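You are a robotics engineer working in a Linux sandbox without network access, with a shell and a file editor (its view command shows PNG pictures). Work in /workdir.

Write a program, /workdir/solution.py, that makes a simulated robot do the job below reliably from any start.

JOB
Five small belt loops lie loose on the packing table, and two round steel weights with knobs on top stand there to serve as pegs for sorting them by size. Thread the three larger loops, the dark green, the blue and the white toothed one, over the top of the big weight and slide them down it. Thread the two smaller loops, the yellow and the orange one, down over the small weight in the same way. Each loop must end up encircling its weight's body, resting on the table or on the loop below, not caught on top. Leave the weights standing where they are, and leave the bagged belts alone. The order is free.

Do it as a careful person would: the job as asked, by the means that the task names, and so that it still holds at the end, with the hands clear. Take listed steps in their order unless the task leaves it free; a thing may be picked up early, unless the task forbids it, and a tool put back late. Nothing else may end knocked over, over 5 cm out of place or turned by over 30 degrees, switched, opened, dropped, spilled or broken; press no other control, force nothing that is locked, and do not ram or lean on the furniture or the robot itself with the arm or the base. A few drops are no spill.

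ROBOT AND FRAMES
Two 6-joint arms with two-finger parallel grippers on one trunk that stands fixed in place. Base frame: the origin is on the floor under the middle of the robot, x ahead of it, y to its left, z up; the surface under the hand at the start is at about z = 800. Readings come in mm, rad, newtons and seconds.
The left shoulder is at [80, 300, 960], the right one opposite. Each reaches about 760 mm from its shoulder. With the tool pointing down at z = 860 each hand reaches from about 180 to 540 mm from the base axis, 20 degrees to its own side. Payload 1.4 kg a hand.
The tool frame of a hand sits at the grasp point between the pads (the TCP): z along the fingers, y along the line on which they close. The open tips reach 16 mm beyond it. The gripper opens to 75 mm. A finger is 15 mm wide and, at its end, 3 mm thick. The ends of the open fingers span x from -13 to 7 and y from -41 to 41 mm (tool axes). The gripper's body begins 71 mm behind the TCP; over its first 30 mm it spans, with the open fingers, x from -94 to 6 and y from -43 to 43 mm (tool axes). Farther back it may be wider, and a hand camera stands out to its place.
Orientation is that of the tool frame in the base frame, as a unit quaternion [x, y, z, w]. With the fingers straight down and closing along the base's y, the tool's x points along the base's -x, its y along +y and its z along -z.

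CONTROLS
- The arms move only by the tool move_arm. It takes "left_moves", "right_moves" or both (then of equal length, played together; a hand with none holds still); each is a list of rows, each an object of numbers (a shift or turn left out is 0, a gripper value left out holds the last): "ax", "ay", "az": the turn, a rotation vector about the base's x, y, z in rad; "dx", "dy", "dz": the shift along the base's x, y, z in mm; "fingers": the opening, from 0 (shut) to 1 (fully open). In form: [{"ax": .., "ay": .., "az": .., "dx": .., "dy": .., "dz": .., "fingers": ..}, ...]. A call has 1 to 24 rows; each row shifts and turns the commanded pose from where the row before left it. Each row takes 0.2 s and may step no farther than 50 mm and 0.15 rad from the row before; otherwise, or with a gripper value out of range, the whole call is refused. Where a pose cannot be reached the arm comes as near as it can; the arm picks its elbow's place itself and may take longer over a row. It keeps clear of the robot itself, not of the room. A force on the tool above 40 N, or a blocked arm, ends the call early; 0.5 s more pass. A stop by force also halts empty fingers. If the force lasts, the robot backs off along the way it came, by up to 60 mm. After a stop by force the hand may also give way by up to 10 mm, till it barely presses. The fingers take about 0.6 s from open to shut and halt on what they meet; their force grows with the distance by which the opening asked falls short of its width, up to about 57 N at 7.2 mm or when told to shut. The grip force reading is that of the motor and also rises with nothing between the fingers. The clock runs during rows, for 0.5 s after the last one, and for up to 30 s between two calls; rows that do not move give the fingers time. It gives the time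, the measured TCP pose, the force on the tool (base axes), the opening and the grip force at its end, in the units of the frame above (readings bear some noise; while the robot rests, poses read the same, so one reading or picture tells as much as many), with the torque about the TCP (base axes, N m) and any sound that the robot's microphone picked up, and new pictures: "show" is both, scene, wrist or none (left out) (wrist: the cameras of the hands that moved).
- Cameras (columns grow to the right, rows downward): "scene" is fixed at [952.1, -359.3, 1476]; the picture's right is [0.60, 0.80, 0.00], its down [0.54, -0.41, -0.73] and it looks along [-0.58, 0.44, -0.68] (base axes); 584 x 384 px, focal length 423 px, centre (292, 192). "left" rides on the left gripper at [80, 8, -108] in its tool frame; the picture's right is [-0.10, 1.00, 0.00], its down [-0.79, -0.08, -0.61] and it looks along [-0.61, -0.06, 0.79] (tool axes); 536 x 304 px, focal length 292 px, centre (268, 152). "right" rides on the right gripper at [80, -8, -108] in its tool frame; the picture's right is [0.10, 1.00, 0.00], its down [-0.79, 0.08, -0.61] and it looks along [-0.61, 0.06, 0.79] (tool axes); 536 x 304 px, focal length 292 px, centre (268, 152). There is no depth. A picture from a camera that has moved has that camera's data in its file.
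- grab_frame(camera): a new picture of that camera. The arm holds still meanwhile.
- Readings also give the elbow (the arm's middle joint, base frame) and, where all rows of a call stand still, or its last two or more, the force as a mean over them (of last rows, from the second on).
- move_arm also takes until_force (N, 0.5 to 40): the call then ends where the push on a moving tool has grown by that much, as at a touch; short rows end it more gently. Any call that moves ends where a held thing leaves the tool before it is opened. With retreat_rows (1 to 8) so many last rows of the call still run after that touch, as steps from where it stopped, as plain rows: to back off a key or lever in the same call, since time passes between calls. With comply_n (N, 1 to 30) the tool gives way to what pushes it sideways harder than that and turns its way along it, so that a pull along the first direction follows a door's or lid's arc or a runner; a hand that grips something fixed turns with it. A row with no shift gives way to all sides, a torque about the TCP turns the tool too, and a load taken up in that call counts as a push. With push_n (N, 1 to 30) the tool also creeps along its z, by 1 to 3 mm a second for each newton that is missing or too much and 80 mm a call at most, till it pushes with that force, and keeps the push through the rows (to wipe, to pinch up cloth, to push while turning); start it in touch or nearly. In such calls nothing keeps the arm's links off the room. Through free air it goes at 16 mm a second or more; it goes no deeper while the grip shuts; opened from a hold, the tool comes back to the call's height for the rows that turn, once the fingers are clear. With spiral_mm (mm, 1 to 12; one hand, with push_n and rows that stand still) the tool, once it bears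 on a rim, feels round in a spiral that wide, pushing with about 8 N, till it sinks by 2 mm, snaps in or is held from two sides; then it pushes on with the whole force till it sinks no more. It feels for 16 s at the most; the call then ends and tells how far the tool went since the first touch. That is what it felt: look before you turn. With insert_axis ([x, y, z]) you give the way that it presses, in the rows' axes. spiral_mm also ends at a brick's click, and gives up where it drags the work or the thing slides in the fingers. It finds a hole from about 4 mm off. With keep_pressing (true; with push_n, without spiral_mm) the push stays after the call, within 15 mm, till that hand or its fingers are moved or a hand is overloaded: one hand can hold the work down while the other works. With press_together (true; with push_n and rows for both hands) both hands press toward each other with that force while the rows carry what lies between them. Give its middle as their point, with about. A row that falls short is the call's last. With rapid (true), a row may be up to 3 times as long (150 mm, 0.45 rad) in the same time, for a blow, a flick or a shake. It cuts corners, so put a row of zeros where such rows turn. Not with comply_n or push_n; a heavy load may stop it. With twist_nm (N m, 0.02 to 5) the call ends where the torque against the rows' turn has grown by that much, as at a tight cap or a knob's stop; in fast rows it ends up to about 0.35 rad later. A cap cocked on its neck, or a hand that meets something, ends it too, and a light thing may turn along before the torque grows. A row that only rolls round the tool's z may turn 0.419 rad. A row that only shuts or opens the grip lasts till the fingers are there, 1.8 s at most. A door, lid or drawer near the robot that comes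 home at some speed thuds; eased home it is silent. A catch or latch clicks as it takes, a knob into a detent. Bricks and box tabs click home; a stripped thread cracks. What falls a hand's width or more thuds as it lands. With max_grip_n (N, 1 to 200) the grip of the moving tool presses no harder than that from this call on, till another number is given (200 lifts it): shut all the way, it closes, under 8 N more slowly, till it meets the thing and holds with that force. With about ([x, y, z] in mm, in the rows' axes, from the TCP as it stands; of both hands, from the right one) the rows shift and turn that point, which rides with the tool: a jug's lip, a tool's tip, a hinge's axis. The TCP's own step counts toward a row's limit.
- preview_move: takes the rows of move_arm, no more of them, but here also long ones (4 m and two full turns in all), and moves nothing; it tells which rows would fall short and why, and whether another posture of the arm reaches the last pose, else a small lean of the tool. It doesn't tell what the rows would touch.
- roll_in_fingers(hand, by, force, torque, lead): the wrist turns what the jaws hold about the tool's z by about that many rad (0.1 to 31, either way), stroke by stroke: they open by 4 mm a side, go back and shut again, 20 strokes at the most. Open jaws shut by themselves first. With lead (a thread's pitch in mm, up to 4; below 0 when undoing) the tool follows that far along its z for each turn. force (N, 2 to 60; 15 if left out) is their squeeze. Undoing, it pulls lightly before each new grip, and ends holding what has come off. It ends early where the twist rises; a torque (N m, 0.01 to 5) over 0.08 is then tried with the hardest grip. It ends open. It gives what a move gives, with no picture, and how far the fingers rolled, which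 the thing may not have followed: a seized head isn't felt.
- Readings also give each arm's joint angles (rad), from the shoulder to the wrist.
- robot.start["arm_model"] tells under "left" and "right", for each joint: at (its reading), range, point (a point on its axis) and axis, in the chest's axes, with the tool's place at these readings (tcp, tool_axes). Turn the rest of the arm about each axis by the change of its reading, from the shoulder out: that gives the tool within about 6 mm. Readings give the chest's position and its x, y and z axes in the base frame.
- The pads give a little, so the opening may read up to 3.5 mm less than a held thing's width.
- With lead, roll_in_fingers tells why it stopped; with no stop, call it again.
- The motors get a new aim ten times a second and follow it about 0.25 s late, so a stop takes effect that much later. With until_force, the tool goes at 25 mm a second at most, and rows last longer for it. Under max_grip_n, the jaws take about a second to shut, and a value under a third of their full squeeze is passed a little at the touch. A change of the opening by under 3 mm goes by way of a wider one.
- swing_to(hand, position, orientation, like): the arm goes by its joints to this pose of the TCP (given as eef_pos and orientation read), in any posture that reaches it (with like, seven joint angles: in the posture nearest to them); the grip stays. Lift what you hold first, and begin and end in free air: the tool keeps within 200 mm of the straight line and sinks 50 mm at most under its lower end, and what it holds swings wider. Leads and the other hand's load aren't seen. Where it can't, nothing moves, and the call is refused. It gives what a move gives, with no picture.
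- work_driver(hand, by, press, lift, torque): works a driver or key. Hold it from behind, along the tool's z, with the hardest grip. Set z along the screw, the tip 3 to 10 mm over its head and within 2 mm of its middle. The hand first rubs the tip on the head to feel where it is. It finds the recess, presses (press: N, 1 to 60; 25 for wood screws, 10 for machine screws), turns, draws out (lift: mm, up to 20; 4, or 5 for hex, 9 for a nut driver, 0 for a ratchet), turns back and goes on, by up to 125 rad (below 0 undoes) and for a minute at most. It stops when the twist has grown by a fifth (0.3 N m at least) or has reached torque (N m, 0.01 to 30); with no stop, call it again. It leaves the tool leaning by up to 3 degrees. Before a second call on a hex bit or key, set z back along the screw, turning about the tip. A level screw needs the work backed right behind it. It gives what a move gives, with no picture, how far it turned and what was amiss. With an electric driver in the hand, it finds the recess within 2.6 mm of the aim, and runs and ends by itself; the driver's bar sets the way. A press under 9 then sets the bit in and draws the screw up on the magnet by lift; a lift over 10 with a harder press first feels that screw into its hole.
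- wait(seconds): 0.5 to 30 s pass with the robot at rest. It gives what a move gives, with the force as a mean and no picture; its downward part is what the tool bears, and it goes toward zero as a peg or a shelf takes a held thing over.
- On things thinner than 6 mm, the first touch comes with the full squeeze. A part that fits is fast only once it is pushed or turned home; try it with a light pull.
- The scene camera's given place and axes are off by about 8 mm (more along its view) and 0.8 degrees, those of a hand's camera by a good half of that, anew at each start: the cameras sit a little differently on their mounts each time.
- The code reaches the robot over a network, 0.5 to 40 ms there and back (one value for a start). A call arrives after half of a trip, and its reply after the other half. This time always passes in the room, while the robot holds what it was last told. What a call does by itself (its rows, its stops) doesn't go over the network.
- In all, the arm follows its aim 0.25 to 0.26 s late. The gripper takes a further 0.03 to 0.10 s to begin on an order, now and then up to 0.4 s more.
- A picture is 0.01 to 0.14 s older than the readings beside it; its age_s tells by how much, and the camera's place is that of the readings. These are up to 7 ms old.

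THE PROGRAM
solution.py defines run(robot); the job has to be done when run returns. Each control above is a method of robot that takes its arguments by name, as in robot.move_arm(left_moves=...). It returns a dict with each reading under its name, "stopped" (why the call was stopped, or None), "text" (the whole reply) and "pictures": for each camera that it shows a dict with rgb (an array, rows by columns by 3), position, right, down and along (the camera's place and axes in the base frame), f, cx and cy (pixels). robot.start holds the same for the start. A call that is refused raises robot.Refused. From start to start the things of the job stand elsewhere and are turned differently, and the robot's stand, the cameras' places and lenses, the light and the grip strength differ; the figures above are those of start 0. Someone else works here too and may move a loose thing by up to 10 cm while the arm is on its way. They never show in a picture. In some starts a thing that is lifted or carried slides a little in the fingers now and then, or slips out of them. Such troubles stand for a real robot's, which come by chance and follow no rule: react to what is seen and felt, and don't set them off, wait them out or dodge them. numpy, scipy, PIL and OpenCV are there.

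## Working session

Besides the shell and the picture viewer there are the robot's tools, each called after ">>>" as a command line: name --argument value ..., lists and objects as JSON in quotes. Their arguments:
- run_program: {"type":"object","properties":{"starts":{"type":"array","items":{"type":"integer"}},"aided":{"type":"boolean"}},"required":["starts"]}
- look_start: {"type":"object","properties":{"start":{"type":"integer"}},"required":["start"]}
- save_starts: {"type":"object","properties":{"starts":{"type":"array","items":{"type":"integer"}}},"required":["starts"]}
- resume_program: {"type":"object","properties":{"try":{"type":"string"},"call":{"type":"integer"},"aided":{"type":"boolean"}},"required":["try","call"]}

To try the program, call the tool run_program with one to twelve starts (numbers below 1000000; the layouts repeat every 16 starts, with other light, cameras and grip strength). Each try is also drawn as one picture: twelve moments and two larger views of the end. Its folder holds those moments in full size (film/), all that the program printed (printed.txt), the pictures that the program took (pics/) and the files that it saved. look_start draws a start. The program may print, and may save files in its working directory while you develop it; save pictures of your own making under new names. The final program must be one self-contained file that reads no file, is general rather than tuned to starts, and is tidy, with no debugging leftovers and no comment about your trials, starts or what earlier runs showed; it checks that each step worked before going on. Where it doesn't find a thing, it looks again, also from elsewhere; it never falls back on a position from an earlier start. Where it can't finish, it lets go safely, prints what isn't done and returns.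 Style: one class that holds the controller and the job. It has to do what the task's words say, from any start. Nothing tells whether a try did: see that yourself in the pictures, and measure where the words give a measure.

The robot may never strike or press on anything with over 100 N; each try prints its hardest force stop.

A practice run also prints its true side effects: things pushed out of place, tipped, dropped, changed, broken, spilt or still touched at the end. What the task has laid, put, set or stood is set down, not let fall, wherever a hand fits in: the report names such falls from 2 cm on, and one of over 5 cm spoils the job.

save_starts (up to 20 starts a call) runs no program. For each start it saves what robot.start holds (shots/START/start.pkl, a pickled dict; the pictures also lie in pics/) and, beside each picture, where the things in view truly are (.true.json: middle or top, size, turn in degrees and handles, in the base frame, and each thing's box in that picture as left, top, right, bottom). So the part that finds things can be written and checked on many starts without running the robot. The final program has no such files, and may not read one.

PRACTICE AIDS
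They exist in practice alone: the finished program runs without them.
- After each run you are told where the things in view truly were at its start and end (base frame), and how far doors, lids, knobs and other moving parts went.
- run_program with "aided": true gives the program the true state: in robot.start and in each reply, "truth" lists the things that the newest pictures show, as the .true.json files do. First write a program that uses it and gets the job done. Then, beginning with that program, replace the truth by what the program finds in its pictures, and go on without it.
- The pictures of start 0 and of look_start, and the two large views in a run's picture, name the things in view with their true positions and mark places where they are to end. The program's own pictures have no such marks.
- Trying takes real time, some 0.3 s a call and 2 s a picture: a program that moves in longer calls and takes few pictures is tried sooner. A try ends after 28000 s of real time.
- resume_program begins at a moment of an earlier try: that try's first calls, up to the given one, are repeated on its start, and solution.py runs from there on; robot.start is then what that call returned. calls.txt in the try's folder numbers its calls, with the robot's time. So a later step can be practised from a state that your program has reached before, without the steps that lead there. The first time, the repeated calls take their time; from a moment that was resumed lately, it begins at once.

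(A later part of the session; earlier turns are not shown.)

```bash
cd /workdir; for r in 006_start0 015_start0 007_start0; do echo "== $r"; cut -c1-170 runs/$r/printed.txt | sed -e 's/  */ /g' | grep -vE "^$" | head -44; done
```

```text
== 006_start0
 right t 1.1 aim [ 400. -300. 950.] err [-2.9 0.4 -5.8] rot [-0.3 0.9 0.5] F [-0.9, 1.2, -2.6] op 74.9 0.1 
 {'name': 'green belt', 'centre': [611.0, -147.0, 806.0], 'size': [83.0, 49.0, 13.0], 'yaw': 49.0, 'tilt': 0, 'foot_top_z': [800.0, 813.0]}
 right t 4.2 aim [ 611. -147. 850.] err [-1. -3.3 5.7] rot [-0.1 0. -0.7] F [-6.0, -1.2, -1.5] op 74.9 0.0 
 {'name': 'green belt', 'centre': [611.0, -147.0, 806.0], 'size': [83.0, 49.0, 13.0], 'yaw': 49.0, 'tilt': 0, 'foot_top_z': [800.0, 813.0]}
down right t 6.1 aim [ 611. -147. 812.] err [ 2.1 -2.3 8.2] rot [-0.1 -0.6 -0.8] F [0.2, -0.5, 0.8] op 74.9 0.1 
squeeze right t 7.8 aim [ 611. -147. 812.] err [ 2. -2.1 7.7] rot [ 0. -0.6 -0.7] F [-0.2, -0.2, 2.6] op 45.1 0.5 
 {'name': 'green belt', 'centre': [612.0, -148.0, 806.0], 'size': [83.0, 49.0, 13.0], 'yaw': 49.0, 'tilt': 0, 'foot_top_z': [800.0, 813.0]}
squeeze right t 10.2 aim [ 611. -147. 812.] err [ 1.6 -2. 7. ] rot [-0. -0.5 -0.7] F [0.0, 0.4, 1.5] op 33.6 0.5 
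 {'name': 'green belt', 'centre': [612.0, -147.0, 806.0], 'size': [83.0, 49.0, 13.0], 'yaw': 49.0, 'tilt': 0, 'foot_top_z': [800.0, 813.0]}
squeeze right t 11.9 aim [ 611. -147. 812.] err [ 1.6 -2. 7. ] rot [ 0. -0.6 -0.7] F [-0.6, -0.3, 1.0] op 23.0 8.3 
 {'name': 'green belt', 'centre': [612.0, -147.0, 807.0], 'size': [83.0, 49.0, 13.0], 'yaw': 49.0, 'tilt': 1, 'foot_top_z': [800.0, 813.0]}
squeeze right t 13.5 aim [ 611. -147. 812.] err [ 1.7 -2. 7. ] rot [ 0. -0.6 -0.7] F [-2.9, -0.6, 1.4] op 21.4 55.4 
 {'name': 'green belt', 'centre': [612.0, -147.0, 807.0], 'size': [83.0, 49.0, 13.0], 'yaw': 49.0, 'tilt': 1, 'foot_top_z': [800.0, 813.0]}
squeeze right t 15.2 aim [ 611. -147. 812.] err [ 1.2 -2.2 5.9] rot [ 0. -0.5 -0.5] F [-3.6, -0.5, 0.8] op 74.6 0.0 
 {'name': 'green belt', 'centre': [612.0, -147.0, 806.0], 'size': [83.0, 49.0, 13.0], 'yaw': 49.0, 'tilt': 0, 'foot_top_z': [800.0, 813.0]}
 right t 16.3 aim [ 611. -147. 852.] err [ -6. -3.7 -11.3] rot [-0.4 1.5 -0.6] F [-0.2, -0.8, -1.7] op 74.6 0.2 
 {'name': 'green belt', 'centre': [612.0, -147.0, 806.0], 'size': [83.0, 49.0, 13.0], 'yaw': 49.0, 'tilt': 0, 'foot_top_z': [800.0, 813.0]}
 right t 17.5 aim [ 629.4 -162.1 852. ] err [-0.1 1.7 7.5] rot [-0.1 -0.9 -0.2] F [-6.8, -0.6, 0.5] op 29.8 0.0 
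 {'name': 'green belt', 'centre': [612.0, -147.0, 806.0], 'size': [83.0, 49.0, 13.0], 'yaw': 49.0, 'tilt': 0, 'foot_top_z': [800.0, 813.0]}
 right t 19.2 aim [ 629.4 -162.1 812. ] err [2.5 0.5 7.5] rot [-0.1 -0.8 -0. ] F [1.0, 0.9, 1.5] op 29.8 0.1 
 {'name': 'green belt', 'centre': [612.0, -147.0, 806.0], 'size': [83.0, 49.0, 13.0], 'yaw': 49.0, 'tilt': 0, 'foot_top_z': [800.0, 813.0]}
 right t 21.1 aim [ 629.4 -162.1 812. ] err [2.8 0.8 7.7] rot [-0.1 -0.9 -0.2] F [0.0, -0.1, 2.2] op 1.7 57.7 
 {'name': 'green belt', 'centre': [615.0, -141.0, 807.0], 'size': [83.0, 49.0, 13.0], 'yaw': 33.0, 'tilt': 1, 'foot_top_z': [800.0, 814.0]}
 right t 23.2 aim [ 609.4 -162.1 882. ] err [-0.9 -0.8 -8. ] rot [-0.3 0.5 0.1] F [2.5, 0.2, -1.1] op 1.7 57.0 
 {'name': 'green belt', 'centre': [591.0, -145.0, 861.0], 'size': [83.0, 49.0, 13.0], 'yaw': 33.0, 'tilt': 2, 'foot_top_z': [852.0, 869.0]}
== 015_start0
 {'name': '60 mm flat belt', 'centre': [412.0, 70.0, 806.0], 'size': [60.0, 52.0, 12.0], 'yaw': -34.0, 'tilt': 0, 'foot_top_z': [800.0, 812.0]}
 left t 5.0 aim [412. 70. 860.] err [-1.3 1. 2.1] rot [-0.4 -0.1 0.3] F [-2.7, 3.7, -0.4] op 74.9 0.1 
 {'name': '60 mm flat belt', 'centre': [412.0, 70.0, 806.0], 'size': [60.0, 52.0, 12.0], 'yaw': -34.0, 'tilt': 0, 'foot_top_z': [800.0, 812.0]}
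 left t 5.9 aim [412. 70. 845.] err [ 1.3 -1.6 7.4] rot [-0.8 -0.4 0.3] F [-1.2, 0.5, 1.5] op 74.9 0.0 
 left t 7.0 aim [410.7 71.6 837.6] err [ 0.4 -0.7 6.3] rot [-0.7 -0.2 0.2] F [-0.5, -0.7, 0.2] op 74.9 0.1 
 left t 8.1 aim [411.6 70.7 838.7] err [-1. 0.7 3.4] rot [-0.5 -0.1 0.3] F [-3.1, 2.3, 0.2] op 74.9 0.0 
 left t 8.8 aim [411.6 70.7 838.7] err [-1. 0.6 3.4] rot [-0.5 -0.1 0.3] F [-3.7, 2.1, 0.3] op 74.9 0.0 
down left t 10.8 aim [411.6 70.7 804.7] err [ 1.4 -0.6 13.4] rot [-0.7 -0.5 0.3] F [0.0, 0.3, 4.9] op 74.9 0.1 
squeeze left t 12.9 aim [411.6 70.7 804.7] err [ 5. -2.9 12.8] rot [-1.1 -1.3 -0.1] F [-1.1, 1.0, 4.0] op 52.8 0.3 
 {'name': '60 mm flat belt', 'centre': [414.0, 69.0, 806.0], 'size': [60.0, 52.0, 12.0], 'yaw': -34.0, 'tilt': 0, 'foot_top_z': [800.0, 812.0]}
squeeze left t 14.6 aim [411.6 70.7 804.7] err [ 5.8 -3.9 12.8] rot [-1.3 -1.5 -0.1] F [-0.3, 0.3, 4.3] op 41.0 0.8 
 {'name': '60 mm flat belt', 'centre': [415.0, 69.0, 806.0], 'size': [60.0, 52.0, 12.0], 'yaw': -35.0, 'tilt': 0, 'foot_top_z': [800.0, 812.0]}
squeeze left t 16.6 aim [411.6 70.7 804.7] err [ 5.5 -3.5 12.8] rot [-1. -1.5 -0.1] F [-0.3, 0.6, 4.5] op 30.7 4.4 
 {'name': '60 mm flat belt', 'centre': [414.0, 69.0, 806.0], 'size': [60.0, 52.0, 12.0], 'yaw': -35.0, 'tilt': 0, 'foot_top_z': [800.0, 812.0]}
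squeeze left t 18.3 aim [411.6 70.7 804.7] err [ 5.9 -3.6 12.7] rot [-1.1 -1.6 -0.1] F [-1.4, -0.2, 4.6] op 26.4 56.2 
 {'name': '60 mm flat belt', 'centre': [415.0, 69.0, 806.0], 'size': [60.0, 52.0, 12.0], 'yaw': -35.0, 'tilt': 0, 'foot_top_z': [800.0, 812.0]}
squeeze left t 20.4 aim [411.6 70.7 804.7] err [ 3.7 -2.7 15.4] rot [-0.8 -1.4 0.2] F [-2.4, 0.9, 0.1] op 74.9 0.0 
 {'name': '60 mm flat belt', 'centre': [410.0, 71.0, 806.0], 'size': [60.0, 52.0, 12.0], 'yaw': -35.0, 'tilt': 0, 'foot_top_z': [800.0, 812.0]}
== 007_start0
 right t 1.1 aim [ 400. -300. 950.] err [-2.9 0.4 -5.8] rot [-0.3 0.9 0.5] F [-0.9, 1.2, -2.6] op 74.9 0.1 
 {'name': 'green belt', 'centre': [611.0, -147.0, 806.0], 'size': [83.0, 49.0, 13.0], 'yaw': 49.0, 'tilt': 0, 'foot_top_z': [800.0, 813.0]}
 right t 4.8 aim [ 611. -147. 850.] err [-1. -3.3 5.7] rot [-0.1 0. -0.7] F [-5.9, -1.2, -1.5] op 15.4 0.0 
 {'name': 'green belt', 'centre': [611.0, -147.0, 806.0], 'size': [83.0, 49.0, 13.0], 'yaw': 49.0, 'tilt': 0, 'foot_top_z': [800.0, 813.0]}
 right t 5.7 aim [ 604.4 -154.5 840. ] err [-3.5 -0.2 -5.3] rot [-0.4 1. -0.4] F [4.5, 2.0, 0.2] op 15.4 0.2 
down right t 7.4 aim [ 604.4 -154.5 810. ] err [1.2 1. 7.7] rot [-0. -0.6 -0.4] F [-0.2, 0.6, 2.0] op 15.4 0.0 
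spread right t 13.7 aim [ 604.4 -154.5 810. ] err [1.6 1.1 7.5] rot [-0.1 -0.9 -0.1] F [-0.8, 0.5, 1.7] op 28.3 0.1 
 {'name': 'green belt', 'centre': [610.0, -146.0, 811.0], 'size': [83.0, 49.0, 13.0], 'yaw': 49.0, 'tilt': 11, 'foot_top_z': [798.0, 823.0]}
spread right t 20.0 aim [ 604.4 -154.5 810. ] err [2. 1.4 7.8] rot [ 0. -0.9 -0.2] F [1.7, 0.5, 1.5] op 28.8 0.1 
 {'name': 'green belt', 'centre': [610.0, -146.0, 811.0], 'size': [83.0, 49.0, 13.0], 'yaw': 50.0, 'tilt': 10, 'foot_top_z': [798.0, 823.0]}
spread right t 26.4 aim [ 604.4 -154.5 810. ] err [2.6 1.7 8. ] rot [ 0.1 -1.2 -0.2] F [2.9, 0.7, 2.6] op 29.3 0.1 
 {'name': 'green belt', 'centre': [610.0, -146.0, 810.0], 'size': [83.0, 49.0, 13.0], 'yaw': 50.0, 'tilt': 10, 'foot_top_z': [798.0, 822.0]}
spread right t 32.7 aim [ 604.4 -154.5 810. ] err [3.1 1.5 8.2] rot [ 0.4 -1.2 -0.1] F [1.0, 0.2, 2.8] op 29.5 0.1 
 {'name': 'green belt', 'centre': [611.0, -146.0, 810.0], 'size': [83.0, 49.0, 13.0], 'yaw': 50.0, 'tilt': 9, 'foot_top_z': [798.0, 822.0]}
spread right t 39.0 aim [ 604.4 -154.5 810. ] err [3.3 1.5 8.1] rot [ 0.3 -1.4 -0.1] F [-0.5, 0.1, 2.3] op 30.0 0.1 
 {'name': 'green belt', 'centre': [611.0, -146.0, 810.0], 'size': [83.0, 49.0, 13.0], 'yaw': 51.0, 'tilt': 9, 'foot_top_z': [798.0, 822.0]}
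spread right t 45.3 aim [ 604.4 -154.5 810. ] err [3.8 1.2 8.4] rot [ 0.4 -1.3 -0.1] F [-0.9, 1.3, 1.0] op 30.5 0.0 
 {'name': 'green belt', 'centre': [611.0, -146.0, 810.0], 'size': [83.0, 49.0, 13.0], 'yaw': 51.0, 'tilt': 8, 'foot_top_z': [799.0, 821.0]}
spread right t 51.7 aim [ 604.4 -154.5 810. ] err [4.1 1.7 8.6] rot [ 0.4 -1.3 -0.1] F [-2.4, 0.1, 1.5] op 30.7 0.0 
 {'name': 'green belt', 'centre': [611.0, -146.0, 810.0], 'size': [83.0, 49.0, 13.0], 'yaw': 51.0, 'tilt': 8, 'foot_top_z': [799.0, 821.0]}
 right t 54.0 aim [ 594.4 -154.5 870. ] err [ -4. -1.1 -10.7] rot [-0.1 1.2 -0. ] F [-0.8, 0.4, -1.9] op 31.0 0.0 
 {'name': 'green belt', 'centre': [592.0, -150.0, 849.0], 'size': [83.0, 49.0, 13.0], 'yaw': 51.0, 'tilt': 6, 'foot_top_z': [840.0, 858.0]}
 right t 56.3 aim [ 470. -320. 880.] err [ 0.2 2.4 -2.8] rot [0.1 0.4 0.5] F [5.0, 1.2, 0.5] op 31.2 0.0 
 {'name': 'green belt', 'centre': [474.0, -317.0, 870.0], 'size': [83.0, 49.0, 13.0], 'yaw': 3.0, 'tilt': 6, 'foot_top_z': [860.0, 879.0]}
 right t 58.4 aim [ 470. -320. 812.] err [0.1 1.7 4.3] rot [ 0.1 -0.4 0.5] F [-1.1, 0.9, 2.1] op 31.2 0.1 
 {'name': 'green belt', 'centre': [474.0, -318.0, 809.0], 'size': [83.0, 49.0, 13.0], 'yaw': 3.0, 'tilt': 6, 'foot_top_z': [799.0, 820.0]}
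 right t 60.4 aim [ 470. -320. 812.] err [0.3 1.4 2.9] rot [-0. -0.6 0.4] F [-0.6, -0.3, 1.2] op 15.1 0.0 
 right t 61.7 aim [ 450. -320. 880.] err [-4.9 1.5 -7.1] rot [0.1 0.5 0.1] F [-0.7, 0.3, -1.4] op 15.1 0.1 
 {'name': 'green belt', 'centre': [474.0, -319.0, 806.0], 'size': [83.0, 49.0, 13.0], 'yaw': 3.0, 'tilt': 0, 'foot_top_z': [800.0, 813.0]}
 right t 63.8 aim [ 474. -319. 860.] err [-2.2 -0.9 2.3] rot [ 0.4 -0.3 -0.7] F [-5.1, -1.0, -0.5] op 15.1 0.0 
 right t 64.7 aim [ 474. -319. 840.] err [ 1.1 -1. 5.2] rot [ 0.5 -0.8 -0.7] F [1.2, 0.7, 0.8] op 15.1 0.1 
 right t 65.9 aim [ 472.9 -318. 834.8] err [ 1.4 -1.6 5.8] rot [ 0.5 -0.8 -0.6] F [0.2, -0.9, 1.1] op 15.1 0.1 
 right t 67.6 aim [ 472.9 -318. 808.8] err [ 2.5 -0.5 7.4] rot [ 0.5 -0.9 -0.5] F [-1.1, -0.7, 3.2] op 15.1 0.1 
spread right t 73.9 aim [ 472.9 -318. 808.8] err [ 2.3 -1.9 7.6] rot [-0.1 -0.8 -0.4] F [-4.3, -0.3, 2.6] op 25.9 0.0 
 {'name': 'green belt', 'centre': [475.0, -319.0, 809.0], 'size': [83.0, 49.0, 13.0], 'yaw': 4.0, 'tilt': 6, 'foot_top_z': [799.0, 819.0]}
spread right t 80.2 aim [ 472.9 -318. 808.8] err [ 2.1 -1.7 7.7] rot [-0.3 -0.7 -0.1] F [-2.1, 0.1, 3.0] op 26.4 0.1 
 {'name': 'green belt', 'centre': [475.0, -320.0, 809.0], 'size': [83.0, 49.0, 13.0], 'yaw': 4.0, 'tilt': 6, 'foot_top_z': [799.0, 819.0]}
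 right t 81.9 aim [ 472.9 -318. 808.8] err [ 2.2 -1.3 7.4] rot [-0.3 -0.8 -0. ] F [4.5, -1.2, 2.8] op 15.4 0.1 
 right t 83.1 aim [ 474. -319. 860.] err [-3.4 -0.7 -6.9] rot [-0.1 1. -0.3] F [-0.1, 0.1, -1.8] op 15.4 0.2 
 {'name': 'green belt', 'centre': [474.0, -319.0, 806.0], 'size': [83.0, 49.0, 13.0], 'yaw': 4.0, 'tilt': 0, 'foot_top_z': [800.0, 813.0]}
 right t 85.4 aim [ 474. -319. 860.] err [-0.4 -1.9 -4.1] rot [-0.1 0.5 -0.6] F [5.9, 0.1, -0.7] op 15.4 0.2 
 right t 86.3 aim [ 474. -319. 840.] err [-0.5 -1.6 2.5] rot [-0.1 -0.4 -0.5] F [3.4, 0.4, 1.0] op 15.4 0.0 
 right t 87.4 aim [ 474.5 -317.4 837.5] err [-0.1 -1.5 3.6] rot [-0.1 -0.7 -0.4] F [1.5, -0.7, 0.1] op 15.4 0.1 
 right t 89.1 aim [ 474.5 -317.4 811.5] err [ 1.4 -1.2 6.2] rot [ 0. -0.9 -0.4] F [0.0, -0.4, 1.7] op 15.4 0.0 
```

```bash
cd /workdir; for r in 011_start8; do echo "== $r"; cut -c1-170 runs/$r/printed.txt | sed -e 's/  */ /g' | grep -vE "^$" | tail -42; done; ls runs/006_start0/pics runs/015_start0/pics | grep png | tr '\n' ' '
```

```text
== 011_start8
 right t 18.1 aim [ 548.9 -210. 814.8] err [ 4.9 -1.1 6.3] rot [-0.1 -1. -0.1] F [-1.8, 0.5, 1.0] op 74.9 0.1 
 right t 19.2 aim [ 551.8 -211.7 860. ] err [-0.5 -0.7 -8.1] rot [-0.3 1. -0.2] F [-0.8, 0.3, -1.9] op 74.9 0.1 
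 {'name': 'green belt', 'centre': [534.0, -230.0, 806.0], 'size': [83.0, 49.0, 13.0], 'yaw': 142.0, 'tilt': 0, 'foot_top_z': [800.0, 813.0]}
outside grip
 right t 23.8 aim [ 530.8 -227.5 860. ] err [ 0.1 -0.6 0.2] rot [0.3 0.4 0.1] F [-2.7, -1.5, -1.8] op 74.9 0.1 
 {'name': 'green belt', 'centre': [534.0, -230.0, 806.0], 'size': [83.0, 49.0, 13.0], 'yaw': 142.0, 'tilt': 0, 'foot_top_z': [800.0, 813.0]}
 right t 24.7 aim [ 530.8 -227.5 840. ] err [ 3.1 -0.5 9.2] rot [ 0.5 -0.6 0.1] F [-0.4, 0.2, 1.7] op 74.9 0.1 
 right t 25.8 aim [ 527.6 -226.9 830.8] err [ 1.9 -1.1 6.7] rot [ 0.3 -0.2 0.2] F [-0.7, -0.2, 1.6] op 74.9 0.1 
 right t 26.9 aim [ 528.9 -226.4 833.3] err [ 0.1 -0.3 4.1] rot [0.3 0.1 0.2] F [-5.3, -1.9, 1.0] op 74.9 0.0 
 right t 28.4 aim [ 528.9 -226.4 812.3] err [ 1.6 -0.6 4.8] rot [ 0.4 -0.5 0.2] F [1.7, 0.8, 1.8] op 74.9 0.0 
 right t 30.4 aim [ 528.9 -226.4 812.3] err [-1.5 -3.7 4.1] rot [-0.4 0.1 -0. ] F [-0.6, -0.8, 2.7] op 45.6 0.7 
 green ([531.0, -233.0, 806.0], 140.0, 0, [800.0, 813.0], [83.0, 49.0, 13.0]) W ([466.0, -48.0, 833.0], 0)
 right t 31.7 aim [ 530.8 -227.5 910. ] err [ -2.6 -3.5 -11.2] rot [-0.3 1. -0.2] F [-0.2, 0.5, -2.1] op 45.6 0.5 
 right t 34.8 aim [462.5 -50.2 895. ] err [-1.4 -1.2 3.2] rot [ 0.1 -0.2 -0.6] F [-4.3, -3.0, 0.2] op 45.6 0.1 
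 green ([538.0, -226.0, 806.0], 147.0, 0, [800.0, 813.0], [83.0, 49.0, 13.0]) W ([466.0, -48.0, 833.0], 0)
 right t 37.0 aim [390.5 127.8 895. ] err [ 0.6 -0.9 4.3] rot [ 0.7 -0. 0.3] F [-2.2, -4.1, 0.3] op 45.6 0.1 
 green ([538.0, -226.0, 806.0], 147.0, 0, [800.0, 813.0], [83.0, 49.0, 13.0]) W ([466.0, -48.0, 833.0], 0)
 right t 37.8 aim [318.5 305.8 895. ] err [ 70.4 -172.2 4.3] rot [ 0.7 -0.2 0.1] F [-3.3, -4.5, 0.4] op 45.6 0.1 
 right t 39.8 aim [318.5 305.8 881. ] err [ 69.6 -173.1 -9.7] rot [-0.7 0.9 0.2] F [-0.5, -0.1, -1.9] op 45.6 0.1 
 green ([538.0, -226.0, 806.0], 147.0, 0, [800.0, 813.0], [83.0, 49.0, 13.0]) W ([466.0, -48.0, 833.0], 0)
 right t 41.7 aim [318.5 305.8 867. ] err [ 69.3 -173. -8.1] rot [-0.5 0.7 0.2] F [5.1, 4.8, 0.4] op 45.6 0.1 
 green ([538.0, -226.0, 806.0], 147.0, 0, [800.0, 813.0], [83.0, 49.0, 13.0]) W ([466.0, -48.0, 833.0], 0)
 right t 43.6 aim [318.5 305.8 853. ] err [ 68.9 -173.4 -9.3] rot [-0.7 0.8 0.2] F [5.5, 6.6, -0.2] op 45.6 0.1 
 green ([538.0, -226.0, 806.0], 147.0, 0, [800.0, 813.0], [83.0, 49.0, 13.0]) W ([466.0, -48.0, 833.0], 0)
 right t 45.4 aim [318.5 305.8 853. ] err [ 68.9 -173.6 -10.2] rot [-0.7 0.9 0.2] F [4.1, 4.6, 0.2] op 67.5 0.0 
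 green ([538.0, -226.0, 806.0], 147.0, 0, [800.0, 813.0], [83.0, 49.0, 13.0]) W ([466.0, -48.0, 833.0], 0)
 right t 47.3 aim [318.5 305.8 903. ] err [ 70.2 -172.4 -3.7] rot [ 0.7 -0.1 0.1] F [-1.5, -2.5, 0.5] op 67.5 0.0 
 green ([538.0, -226.0, 806.0], 147.0, 0, [800.0, 813.0], [83.0, 49.0, 13.0]) W ([466.0, -48.0, 833.0], 0)
 right t 49.0 aim [318.5 305.8 903. ] err [ 70.1 -172. -2.8] rot [ 0.4 -0.2 0.2] F [-0.8, -2.6, 0.9] op 42.5 0.1 
press
 right t 51.4 aim [318.5 305.8 876. ] err [ 67.6 -174.6 -15.9] rot [-0.8 0.7 0.1] F [4.2, 5.6, -0.5] op 42.5 0.1 
 green ([538.0, -226.0, 806.0], 147.0, 0, [800.0, 813.0], [83.0, 49.0, 13.0]) W ([466.0, -48.0, 833.0], 0)
 right t 53.7 aim [318.5 305.8 849. ] err [ 67. -175.2 -17.9] rot [-0.8 0.8 0.1] F [4.6, 5.5, -0.1] op 42.5 0.0 
 green ([538.0, -226.0, 806.0], 147.0, 0, [800.0, 813.0], [83.0, 49.0, 13.0]) W ([466.0, -48.0, 833.0], 0)
 right t 56.0 aim [318.5 305.8 822. ] err [ 68. -174. -1.9] rot [-0.1 0.2 0.1] F [6.5, 7.7, 4.3] op 42.5 0.1 
 green ([538.0, -226.0, 806.0], 147.0, 0, [800.0, 813.0], [83.0, 49.0, 13.0]) W ([466.0, -48.0, 833.0], 0)
 right t 58.4 aim [318.5 305.8 795. ] err [ 67.7 -173.8 23.7] rot [ 0.4 -0.1 0.2] F [-0.7, -1.5, 10.6] op 42.1 0.0 
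 green ([538.0, -226.0, 806.0], 147.0, 0, [800.0, 813.0], [83.0, 49.0, 13.0]) W ([466.0, -48.0, 833.0], 0)
 right t 60.7 aim [318.5 305.8 768. ] err [ 67.8 -173.6 49.1] rot [ 0.7 -0.5 0.3] F [-4.7, -6.6, 18.3] op 42.1 0.0 
 green ([538.0, -226.0, 806.0], 147.0, 0, [800.0, 813.0], [83.0, 49.0, 13.0]) W ([466.0, -48.0, 833.0], 0)
 right t 63.9 aim [462.5 -50.2 915. ] err [ 67.7 -170.7 -8.7] rot [ 0.7 -0.1 -0.1] F [-1.0, -0.7, -0.9] op 42.5 0.1 
 green ([551.0, -262.0, 806.0], 158.0, 0, [800.0, 813.0], [83.0, 49.0, 13.0]) W ([538.0, -205.0, 833.0], 0)
000_left.png 000_right.png 000_scene.png 003_right.png 004_right.png 006_right.png 007_right.png 008_right.png 010_right.png 011_right.png 012_right.png 012_scene.png 013_right.png 014_right.png 015_right.png 016_right.png 016_scene.png 000_left.png 000_right.png 000_scene.png 002_left.png 007_left.png 008_left.png 008_scene.png 009_left.png 009_scene.png 010_left.png 010_scene.png 011_left.png 011_scene.png 012_left.png 012_scene.png 013_left.png 013_scene.png 
```

```bash
cd /workdir; cat > /tmp/c.py <<'E'
import cv2,numpy as np
def crop(f,cx=268,cy=150,w=110,h=100,z=2): 
    a=cv2.imread(f); return cv2.resize(a[cy-h:cy+h,cx-w:cx+w],None,fx=z,fy=z,interpolation=cv2.INTER_CUBIC)
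r1=np.hstack([crop('runs/006_start0/pics/%03d_right.png'%n) for n in (4,7,10)])
r2=np.hstack([crop('runs/015_start0/pics/%03d_left.png'%n) for n in (8,10,12)])
cv2.imwrite('view/a.png',np.vstack([r1,r2]))
E
python3 /tmp/c.py; sed -e 's/  */ /g' runs/011_start8/printed.txt | cut -c1-150 | sed -n '1,22p' | grep -vE "^ \{" | tail -16; echo; sed -e 's/  */ /g' runs/014_start8/printed.txt | cut -c1-140 | sed -n '1,24p'
```

```text
 right t 5.6 aim [ 551.8 -211.7 840. ] err [ 3.2 -2.1 7.7] rot [-0.3 -0.7 -0.4] F [0.5, 0.5, 2.2] op 74.9 0.0 
 right t 6.7 aim [ 548.5 -209.6 832.3] err [ 2.9 -1.7 4.2] rot [-0.2 -0.4 -0. ] F [5.3, -0.2, 2.1] op 74.9 0.0 
 right t 7.8 aim [ 548.9 -210. 835.8] err [ 2.1 -1.6 0.3] rot [-0.2 -0.4 -0. ] F [1.5, 0.0, 0.9] op 74.9 0.1 
 right t 9.4 aim [ 548.9 -210. 814.8] err [ 4. -2.1 7.9] rot [-0.2 -0.8 -0.2] F [0.6, -0.1, 2.1] op 74.9 0.2 
 green ([541.0, -226.0, 806.0], 143.0, 0, [800.0, 813.0], [83.0, 49.0, 13.0]) W ([466.0, -48.0, 833.0], 0)
 right t 11.1 aim [ 548.9 -210. 814.8] err [ 4.4 -2.1 6.8] rot [-0.3 -1. -0.2] F [1.0, -0.4, 1.1] op 67.9 0.2 
 green ([541.0, -226.0, 806.0], 143.0, 0, [800.0, 813.0], [83.0, 49.0, 13.0]) W ([466.0, -48.0, 833.0], 0)
 right t 12.8 aim [ 548.9 -210. 814.8] err [ 4.4 -2.2 6.5] rot [-0.1 -0.9 -0.2] F [-3.9, 0.2, 1.2] op 60.1 0.1 
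 green ([538.0, -228.0, 806.0], 141.0, 0, [800.0, 813.0], [83.0, 49.0, 13.0]) W ([466.0, -48.0, 833.0], 0)
 right t 14.6 aim [ 548.9 -210. 814.8] err [ 4.8 -1.4 6.3] rot [-0.1 -1. -0.1] F [-3.4, 0.3, 0.9] op 52.6 0.1 
 green ([535.0, -228.0, 806.0], 142.0, 0, [800.0, 813.0], [83.0, 49.0, 13.0]) W ([466.0, -48.0, 833.0], 0)
 right t 16.3 aim [ 548.9 -210. 814.8] err [ 4.9 -1. 6.3] rot [-0.1 -1. -0.1] F [-2.2, -0.2, 0.4] op 37.8 0.0 
 green ([534.0, -230.0, 806.0], 142.0, 0, [800.0, 813.0], [83.0, 49.0, 13.0]) W ([466.0, -48.0, 833.0], 0)
 right t 18.1 aim [ 548.9 -210. 814.8] err [ 4.9 -1.1 6.3] rot [-0.1 -1. -0.1] F [-1.8, 0.5, 1.0] op 74.9 0.1 
 right t 19.2 aim [ 551.8 -211.7 860. ] err [-0.5 -0.7 -8.1] rot [-0.3 1. -0.2] F [-0.8, 0.3, -1.9] op 74.9 0.1 
outside grip

 green ([467.0, -49.0, 850.0], 121.0, 0, [844.0, 857.0], [83.0, 49.0, 13.0]) W ([466.0, -48.0, 833.0], 0)
 right t 30.6 aim [438.6 -64.5 900. ] err [ 1.3 -2. 2.6] rot [ 0.3 -0.1 0.3] F [5.0, 2.6, 1.5] op 74.9 0.1 
 right t 31.6 aim [438.6 -64.5 880. ] err [ 2.7 -0.1 10.4] rot [ 0.8 -1. 0.3] F [1.3, -0.8, 1.4] op 74.9 0.1 
 right t 32.7 aim [435.8 -64.4 869.6] err [ 2.6 -0.9 11.2] rot [ 0.8 -1. 0.2] F [2.8, 0.0, 1.8] op 74.9 0.0 
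 right t 34.4 aim [435.8 -64.4 847.6] err [ 3.9 1.3 16.2] rot [ 1. -1.4 0.2] F [0.1, -0.6, 2.1] op 74.9 0.1 
 green ([467.0, -49.0, 850.0], 121.0, 0, [844.0, 857.0], [83.0, 49.0, 13.0]) W ([466.0, -48.0, 833.0], 0)
 right t 36.0 aim [443.6 -59.7 847.6] err [ 2.3 0.4 12.7] rot [ 1. -1.3 0.2] F [-5.2, -3.5, 0.4] op 74.9 0.1 
 green ([467.0, -49.0, 850.0], 121.0, 0, [844.0, 857.0], [83.0, 49.0, 13.0]) W ([466.0, -48.0, 833.0], 0)
 right t 37.5 aim [451.3 -55.1 847.6] err [ 0.5 -0.8 12.9] rot [ 0.8 -1. 0.2] F [-4.7, -1.6, -0.7] op 74.9 0.0 
 green ([468.0, -48.0, 850.0], 120.0, 0, [844.0, 857.0], [83.0, 49.0, 13.0]) W ([466.0, -48.0, 833.0], 0)
 right t 39.0 aim [459. -50.5 847.6] err [-6.7 -5.2 13.2] rot [-0.3 0.7 0.2] F [-6.3, -3.5, 0.8] op 74.9 0.0 
 green ([468.0, -48.0, 850.0], 120.0, 0, [844.0, 857.0], [83.0, 49.0, 13.0]) W ([466.0, -48.0, 833.0], 0)
 right t 40.6 aim [459. -50.5 847.6] err [-7. -5.1 13.8] rot [-0.3 0.9 0.2] F [-5.2, -2.5, 2.7] op 69.8 0.1 
 green ([471.0, -46.0, 850.0], 122.0, 1, [843.0, 857.0], [83.0, 49.0, 13.0]) W ([467.0, -47.0, 833.0], 0)
 right t 42.5 aim [459. -50.5 847.6] err [-6.7 -5.6 13.8] rot [-0.3 0.9 0.2] F [-2.2, -1.6, 2.8] op 67.1 31.9 
 green ([471.0, -46.0, 850.0], 122.0, 1, [843.0, 857.0], [83.0, 49.0, 13.0]) W ([468.0, -47.0, 833.0], 0)
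 right t 43.6 aim [459. -50.5 847.6] err [-13.8 -7.4 14.9] rot [-0.6 2.3 0.2] F [0.2, -0.6, 0.5] op 59.7 0.1 stopped in row 2 (right hand): 
 green ([475.0, -45.0, 850.0], 123.0, 1, [843.0, 857.0], [83.0, 49.0, 13.0]) W ([471.0, -46.0, 833.0], 0)
 right t 45.1 aim [445.2 -57.9 862.5] err [ 1.5 -0.2 -6.7] rot [-0.5 0.4 -0.1] F [5.5, 1.5, -0.8] op 74.5 0.1 
 right t 47.5 aim [436.6 -63.1 912.5] err [ 2.1 -0.6 -9.8] rot [-0.4 0.3 -0.1] F [0.0, -0.3, -1.6] op 74.5 0.0 
 green ([475.0, -45.0, 850.0], 123.0, 1, [843.0, 857.0], [83.0, 49.0, 13.0]) W ([471.0, -46.0, 833.0], 0)
 right t 51.2 aim [473. -42. 905.] err [2.8 0.6 2.2] rot [-0.3 -0.6 0.4] F [-6.7, -5.3, -2.2] op 43.7 0.0 
 right t 52.1 aim [473. -42. 890.] err [ 2. 1. -2.1] rot [-0.8 0. 0.4] F [2.0, 1.5, 0.5] op 43.7 0.0 
 right t 53.2 aim [471.1 -42.9 892.1] err [ 1.6 0.3 -7.8] rot [-1.3 0.5 0.3] F [-2.1, -2.0, -1.1] op 43.7 0.1 
```

View /workdir/view/a.png

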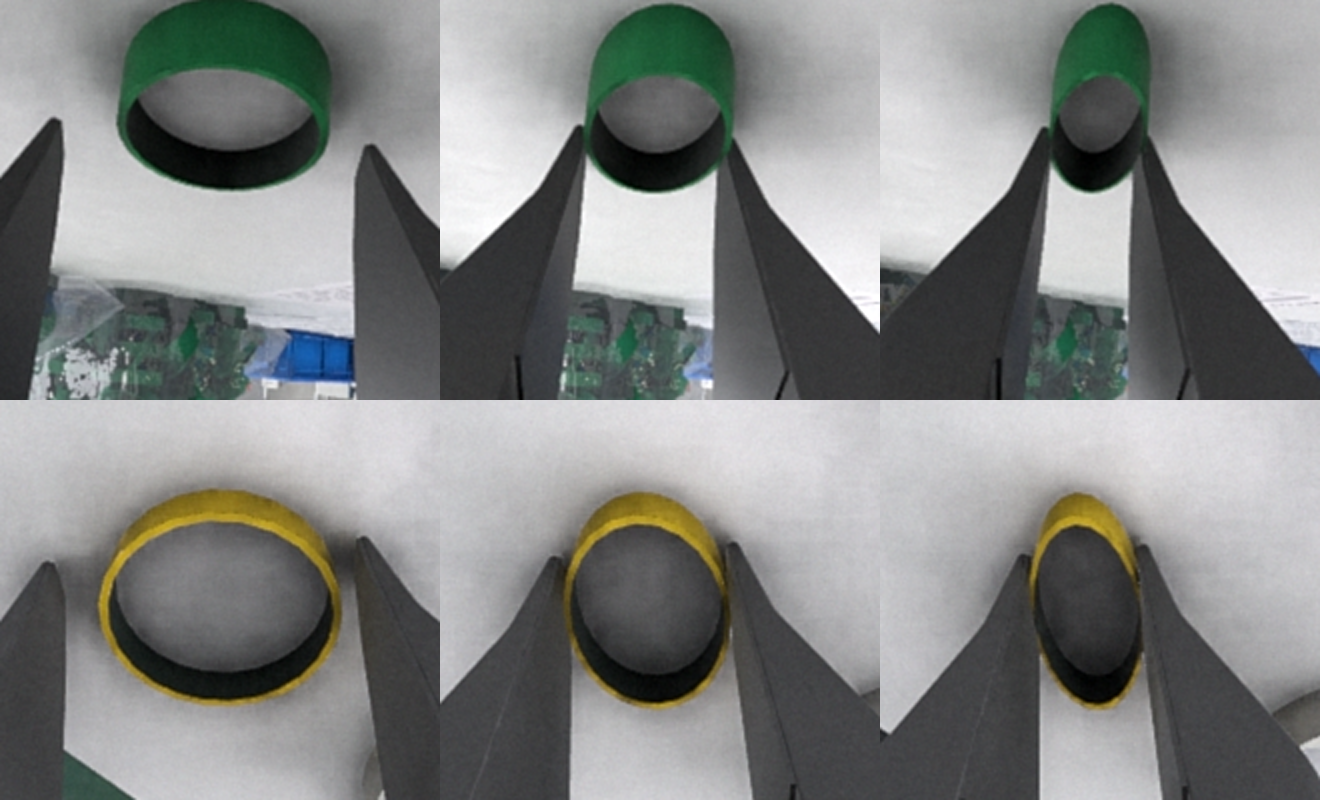

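```bash
cd /workdir && diff -ru dev/src_044 src; wc -l src/*.py
```

```text
diff -ru dev/src_044/c_arm.py src/c_arm.py
--- dev/src_044/c_arm.py	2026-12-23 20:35:23.084627942 +0000
+++ src/c_arm.py	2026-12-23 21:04:42.373636447 +0000
@@ -38,7 +38,7 @@
             pull = np.einsum("nij,ni->nj", jacobian, error) - wall * beyond
             step = np.linalg.solve(jacobian.swapaxes(1, 2) @ jacobian + damping, pull[..., None])[..., 0]
             angles += step / np.maximum(1, 3 * norm(step, axis=1))[:, None]
-            if np.abs(step).max() < 1e-5:
+            if (np.abs(step) < 1e-5).all():
                 break
         return angles, norm(offset(poses, self.forward(hand, angles)[0]) * SCALE, axis=1)
 
@@ -102,7 +102,8 @@
             missing = (goal - self.tool(hand))[:3, 3]
             if norm(missing[:2]) < sideways and abs(missing[2]) < vertical:
                 return
-            self.move(hand, goal, step=8.0)
+            if norm(self.move(hand, goal, step=8.0)) > 11:
+                raise Setback(f"something holds the {hand} hand up")
 
     def raised(self, hand, pose):
         """The tool's pose, lifted where need be so that it and its load are at travel height."""
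diff -ru dev/src_044/d_job.py src/d_job.py
--- dev/src_044/d_job.py	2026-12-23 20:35:23.084666531 +0000
+++ src/d_job.py	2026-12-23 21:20:41.028517011 +0000
@@ -88,10 +88,11 @@
                 yield poses.reshape(-1, 4, 4), (14, 14, 14, 0.2, 0.2, max(turn, 0.1))
 
     def possible(self, name, pose):
-        """Whether a thing can be there: the spot is not ruled out, and a loop cuts into no weight."""
+        """Whether a thing can be there: the spot is not ruled out, and a loop cuts into nothing solid."""
         if name in LOOPS:
             wall = apply(pose, np.vstack([self.rim(name) + UP * z for z in (2, LOOPS[name]["height"])]))
-            if self.clearance(wall, [weight for weight in WEIGHTS if weight in self.place]) < -5:
+            weights = [weight for weight in WEIGHTS if weight in self.place]
+            if self.clearance(wall, weights) < -5 or wall[:, 2].min() < TABLE - 7:
                 return False
         return not self.ruled_out(name, pose[:3, 3])
 
@@ -189,13 +190,13 @@
         return np.min([self.distance(name, apply(inv(self.place[name]), points)).min(axis=-1)
                        for name in names] + [np.full(points.shape[:-2], 100.0)], axis=0)
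 
-    def effort(self, hand, poses, spot, ignored, rise):
+    def effort(self, hand, poses, spot, ignored, rise=20, gape=GAPE):
         """Cost of working on a spot at tool poses, and that much above them: reach, lean, room and view."""
         twist = np.abs((heading(poses) - self.bearing(hand, poses[..., :3, 3]) + np.pi) % (2 * np.pi) - np.pi)
-        cost, fair = np.full(twist.shape, NEVER), twist < 1.45
+        cost, fair = np.full(twist.shape, NEVER), (twist < 1.45) & (tilt(poses) < 1)
         poses, higher = poses[fair], rigid(UP * rise) @ poses[fair]
         angles, miss = self.solve(hand, displaced(higher, -self.fix[hand]), 0.1)
-        points = apply(poses, np.r_[self.hull(GAPE), self.hull(GAPE / 4, whole=False)])
+        points = apply(poses, np.r_[self.hull(gape), self.hull(gape - 22.5, whole=False)])
         room = self.clearance(points, [name for name in self.place if name not in ignored])
         cost[fair] = (np.degrees(tilt(poses)) + 15 * twist[fair] ** 2 + 80 * self.blocked(higher, spot) ** 2
                       + 30 * ramp(angles[:, 2], 1.05, 0.5) + 25 * miss + 0.7 * np.maximum(12 - room, 0) ** 2
@@ -237,7 +238,7 @@
         shunned = sum(40 * ramp(norm(offset(place @ pinches, pose) * SCALE, axis=-1), 40, 10)
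                       for pose in self.missed)
         for hand in HANDS:
-            pick = self.effort(hand, place @ pinches, place[:3, 3], [name], 20) + shunned
+            pick = self.effort(hand, place @ pinches, place[:3, 3], [name]) + shunned
             drop = self.drop_effort(hand, name, spot, pinches[:, :, 0])[1].min(axis=-1)
             total = pick + drop[..., None] + unfit + 20 * (self.parked == {hand})
             options.append((total.min(), hand, pinches.reshape(-1, 4, 4)[total.argmin()]))
@@ -248,8 +249,26 @@
             raise Setback(f"the {name} loop or its goal is out of reach")
         return hand, pinch, NEVER if cost >= NEVER else cost - 2 * max(min(drops), 25)
 
+    def span(self, name):
+        """The hand and the tool pose, in a tilted loop's frame, that best grip it across its width."""
+        place, options = self.place[name], []
+        middle = apply(place, UP[None] * LOOPS[name]["height"] / 2)[0]
+        lean, twist, roll = lattice(LEANS, (-0.4, 0, 0.4), np.radians(np.arange(-80, 81, 10))).T
+        for hand in HANDS:
+            over = flat(middle, self.bearing(hand, middle) + twist, middle[2] - TABLE + 2)
+            tools = over @ leaning(lean) @ rigid(turn=np.outer(roll, UP))
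+            askew = tools[:, :3, 1] @ place[:3, 2]
+            cost = self.effort(hand, tools, middle, [name], gape=OPEN) + NEVER * (askew / 0.45) ** 2
+            options.append((cost.min(), hand, inv(place) @ tools[cost.argmin()]))
+        cost, hand, grip = min(options, key=lambda option: option[0])
+        if cost >= NEVER:
+            raise Setback(f"the {name} loop leans where no hand can take it")
+        return hand, grip
+
     def plan(self, name, aside):
-        """Hand and pinch for a loop, and whether it first has to be set aside for a better grip."""
+        """Hand and grip for a loop, and whether it first has to be set aside for a better one."""
+        if tilt(self.place[name]) > 0.5 and 2 * LOOPS[name]["axes"][0] < OPEN - 10:
+            return *self.span(name), True    # a small loop that leans leaves no room for a finger inside
         if not aside:
             hand, pinch, excess = self.choose(name)
             if excess < (50 if name == "green" and not self.moves[name] else NEVER):
@@ -344,10 +363,11 @@
     # ---------------------------------------------------------------- the job
 
     def pick(self, hand, name, pinch):
-        """Pinch a loop's wall and lift it."""
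-        hover = rigid(UP * (DEPTH + 14)) @ pinch
+        """Grip a loop, by its wall or across its width, and lift it."""
+        hover, across = rigid(UP * (DEPTH + 14)) @ pinch, norm(pinch[:2, 3]) < 3
+        gape, thinnest, thickest = (OPEN, 40, 64) if across else (GAPE, 0.4, 12)
         self.missed.append(self.place[name] @ pinch)
-        self.travel(hand, self.place[name] @ hover, GAPE)
+        self.travel(hand, self.place[name] @ hover, gape)
         for _ in range(3):
             self.move(hand, self.place[name] @ hover, step=12.0)
             if not self.follow(self.snapshot(hand), name, slack=3):
@@ -357,7 +377,7 @@
         self.settle(hand, self.place[name] @ hover, 3.0, 7.0)
         goal = self.place[name] @ pinch
         height = apply(goal, TIP[None])[0, 2] - TABLE
-        if self.place[name][2, 3] < TABLE + 4:
+        if self.place[name][2, 3] < TABLE + 4 and not across:
             missing = self.move(hand, rigid(-UP * (height + 7)) @ goal, step=5.0, touching=True)
             if missing[2] < -16:
                 raise Setback(f"the fingers came down on something at the {name} loop")
@@ -366,9 +386,9 @@
         if height > 2:
             self.settle(hand, goal, 4.0, 2.0)
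         self.grip(hand, 0.0)
-        if not 0.4 <= self.opening(hand) < 12:
-            self.grip(hand, GAPE)
-            raise Setback(f"the fingers did not close on the wall of the {name} loop")
+        if not thinnest <= self.opening(hand) < thickest:
+            self.grip(hand, gape)
+            raise Setback(f"the fingers did not close on the {name} loop")
         self.missed.pop()
         self.held, self.holder, self.grasp = name, hand, inv(pinch)
         if name in self.threaded:
@@ -391,9 +411,12 @@
         self.rise(hand)
 
     def set_aside(self, spot):
-        """Set the held loop down on the table, turned so that its ends are easy to pinch."""
+        """Set the held loop down, as level as the grip allows, and with its ends easy to pinch."""
         hand, name = self.holder, self.held
-        poses, cost = self.drop_effort(hand, name, spot, inv(self.grasp))
+        yaw, slope = np.radians(lattice(np.arange(0, 360, 10), np.arange(-60, 61, 15))).T
+        poses = flat(spot, yaw, LOOPS[name]["axes"][0] * np.abs(np.sin(slope)))
+        poses = poses @ rigid(turn=np.outer(slope, self.grasp[1, :3]))
+        cost = self.effort(hand, poses @ inv(self.grasp), spot, [name]) + 300 * np.abs(slope)
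         if name == "green":
             cost += 80 * np.cos(heading(poses) - self.bearing(hand, spot)) ** 2
         goal = poses[cost.argmin()]
  149 src/a_head.py
  311 src/b_vision.py
  135 src/c_arm.py
  550 src/d_job.py
    4 src/z_tail.py
 1149 total
```

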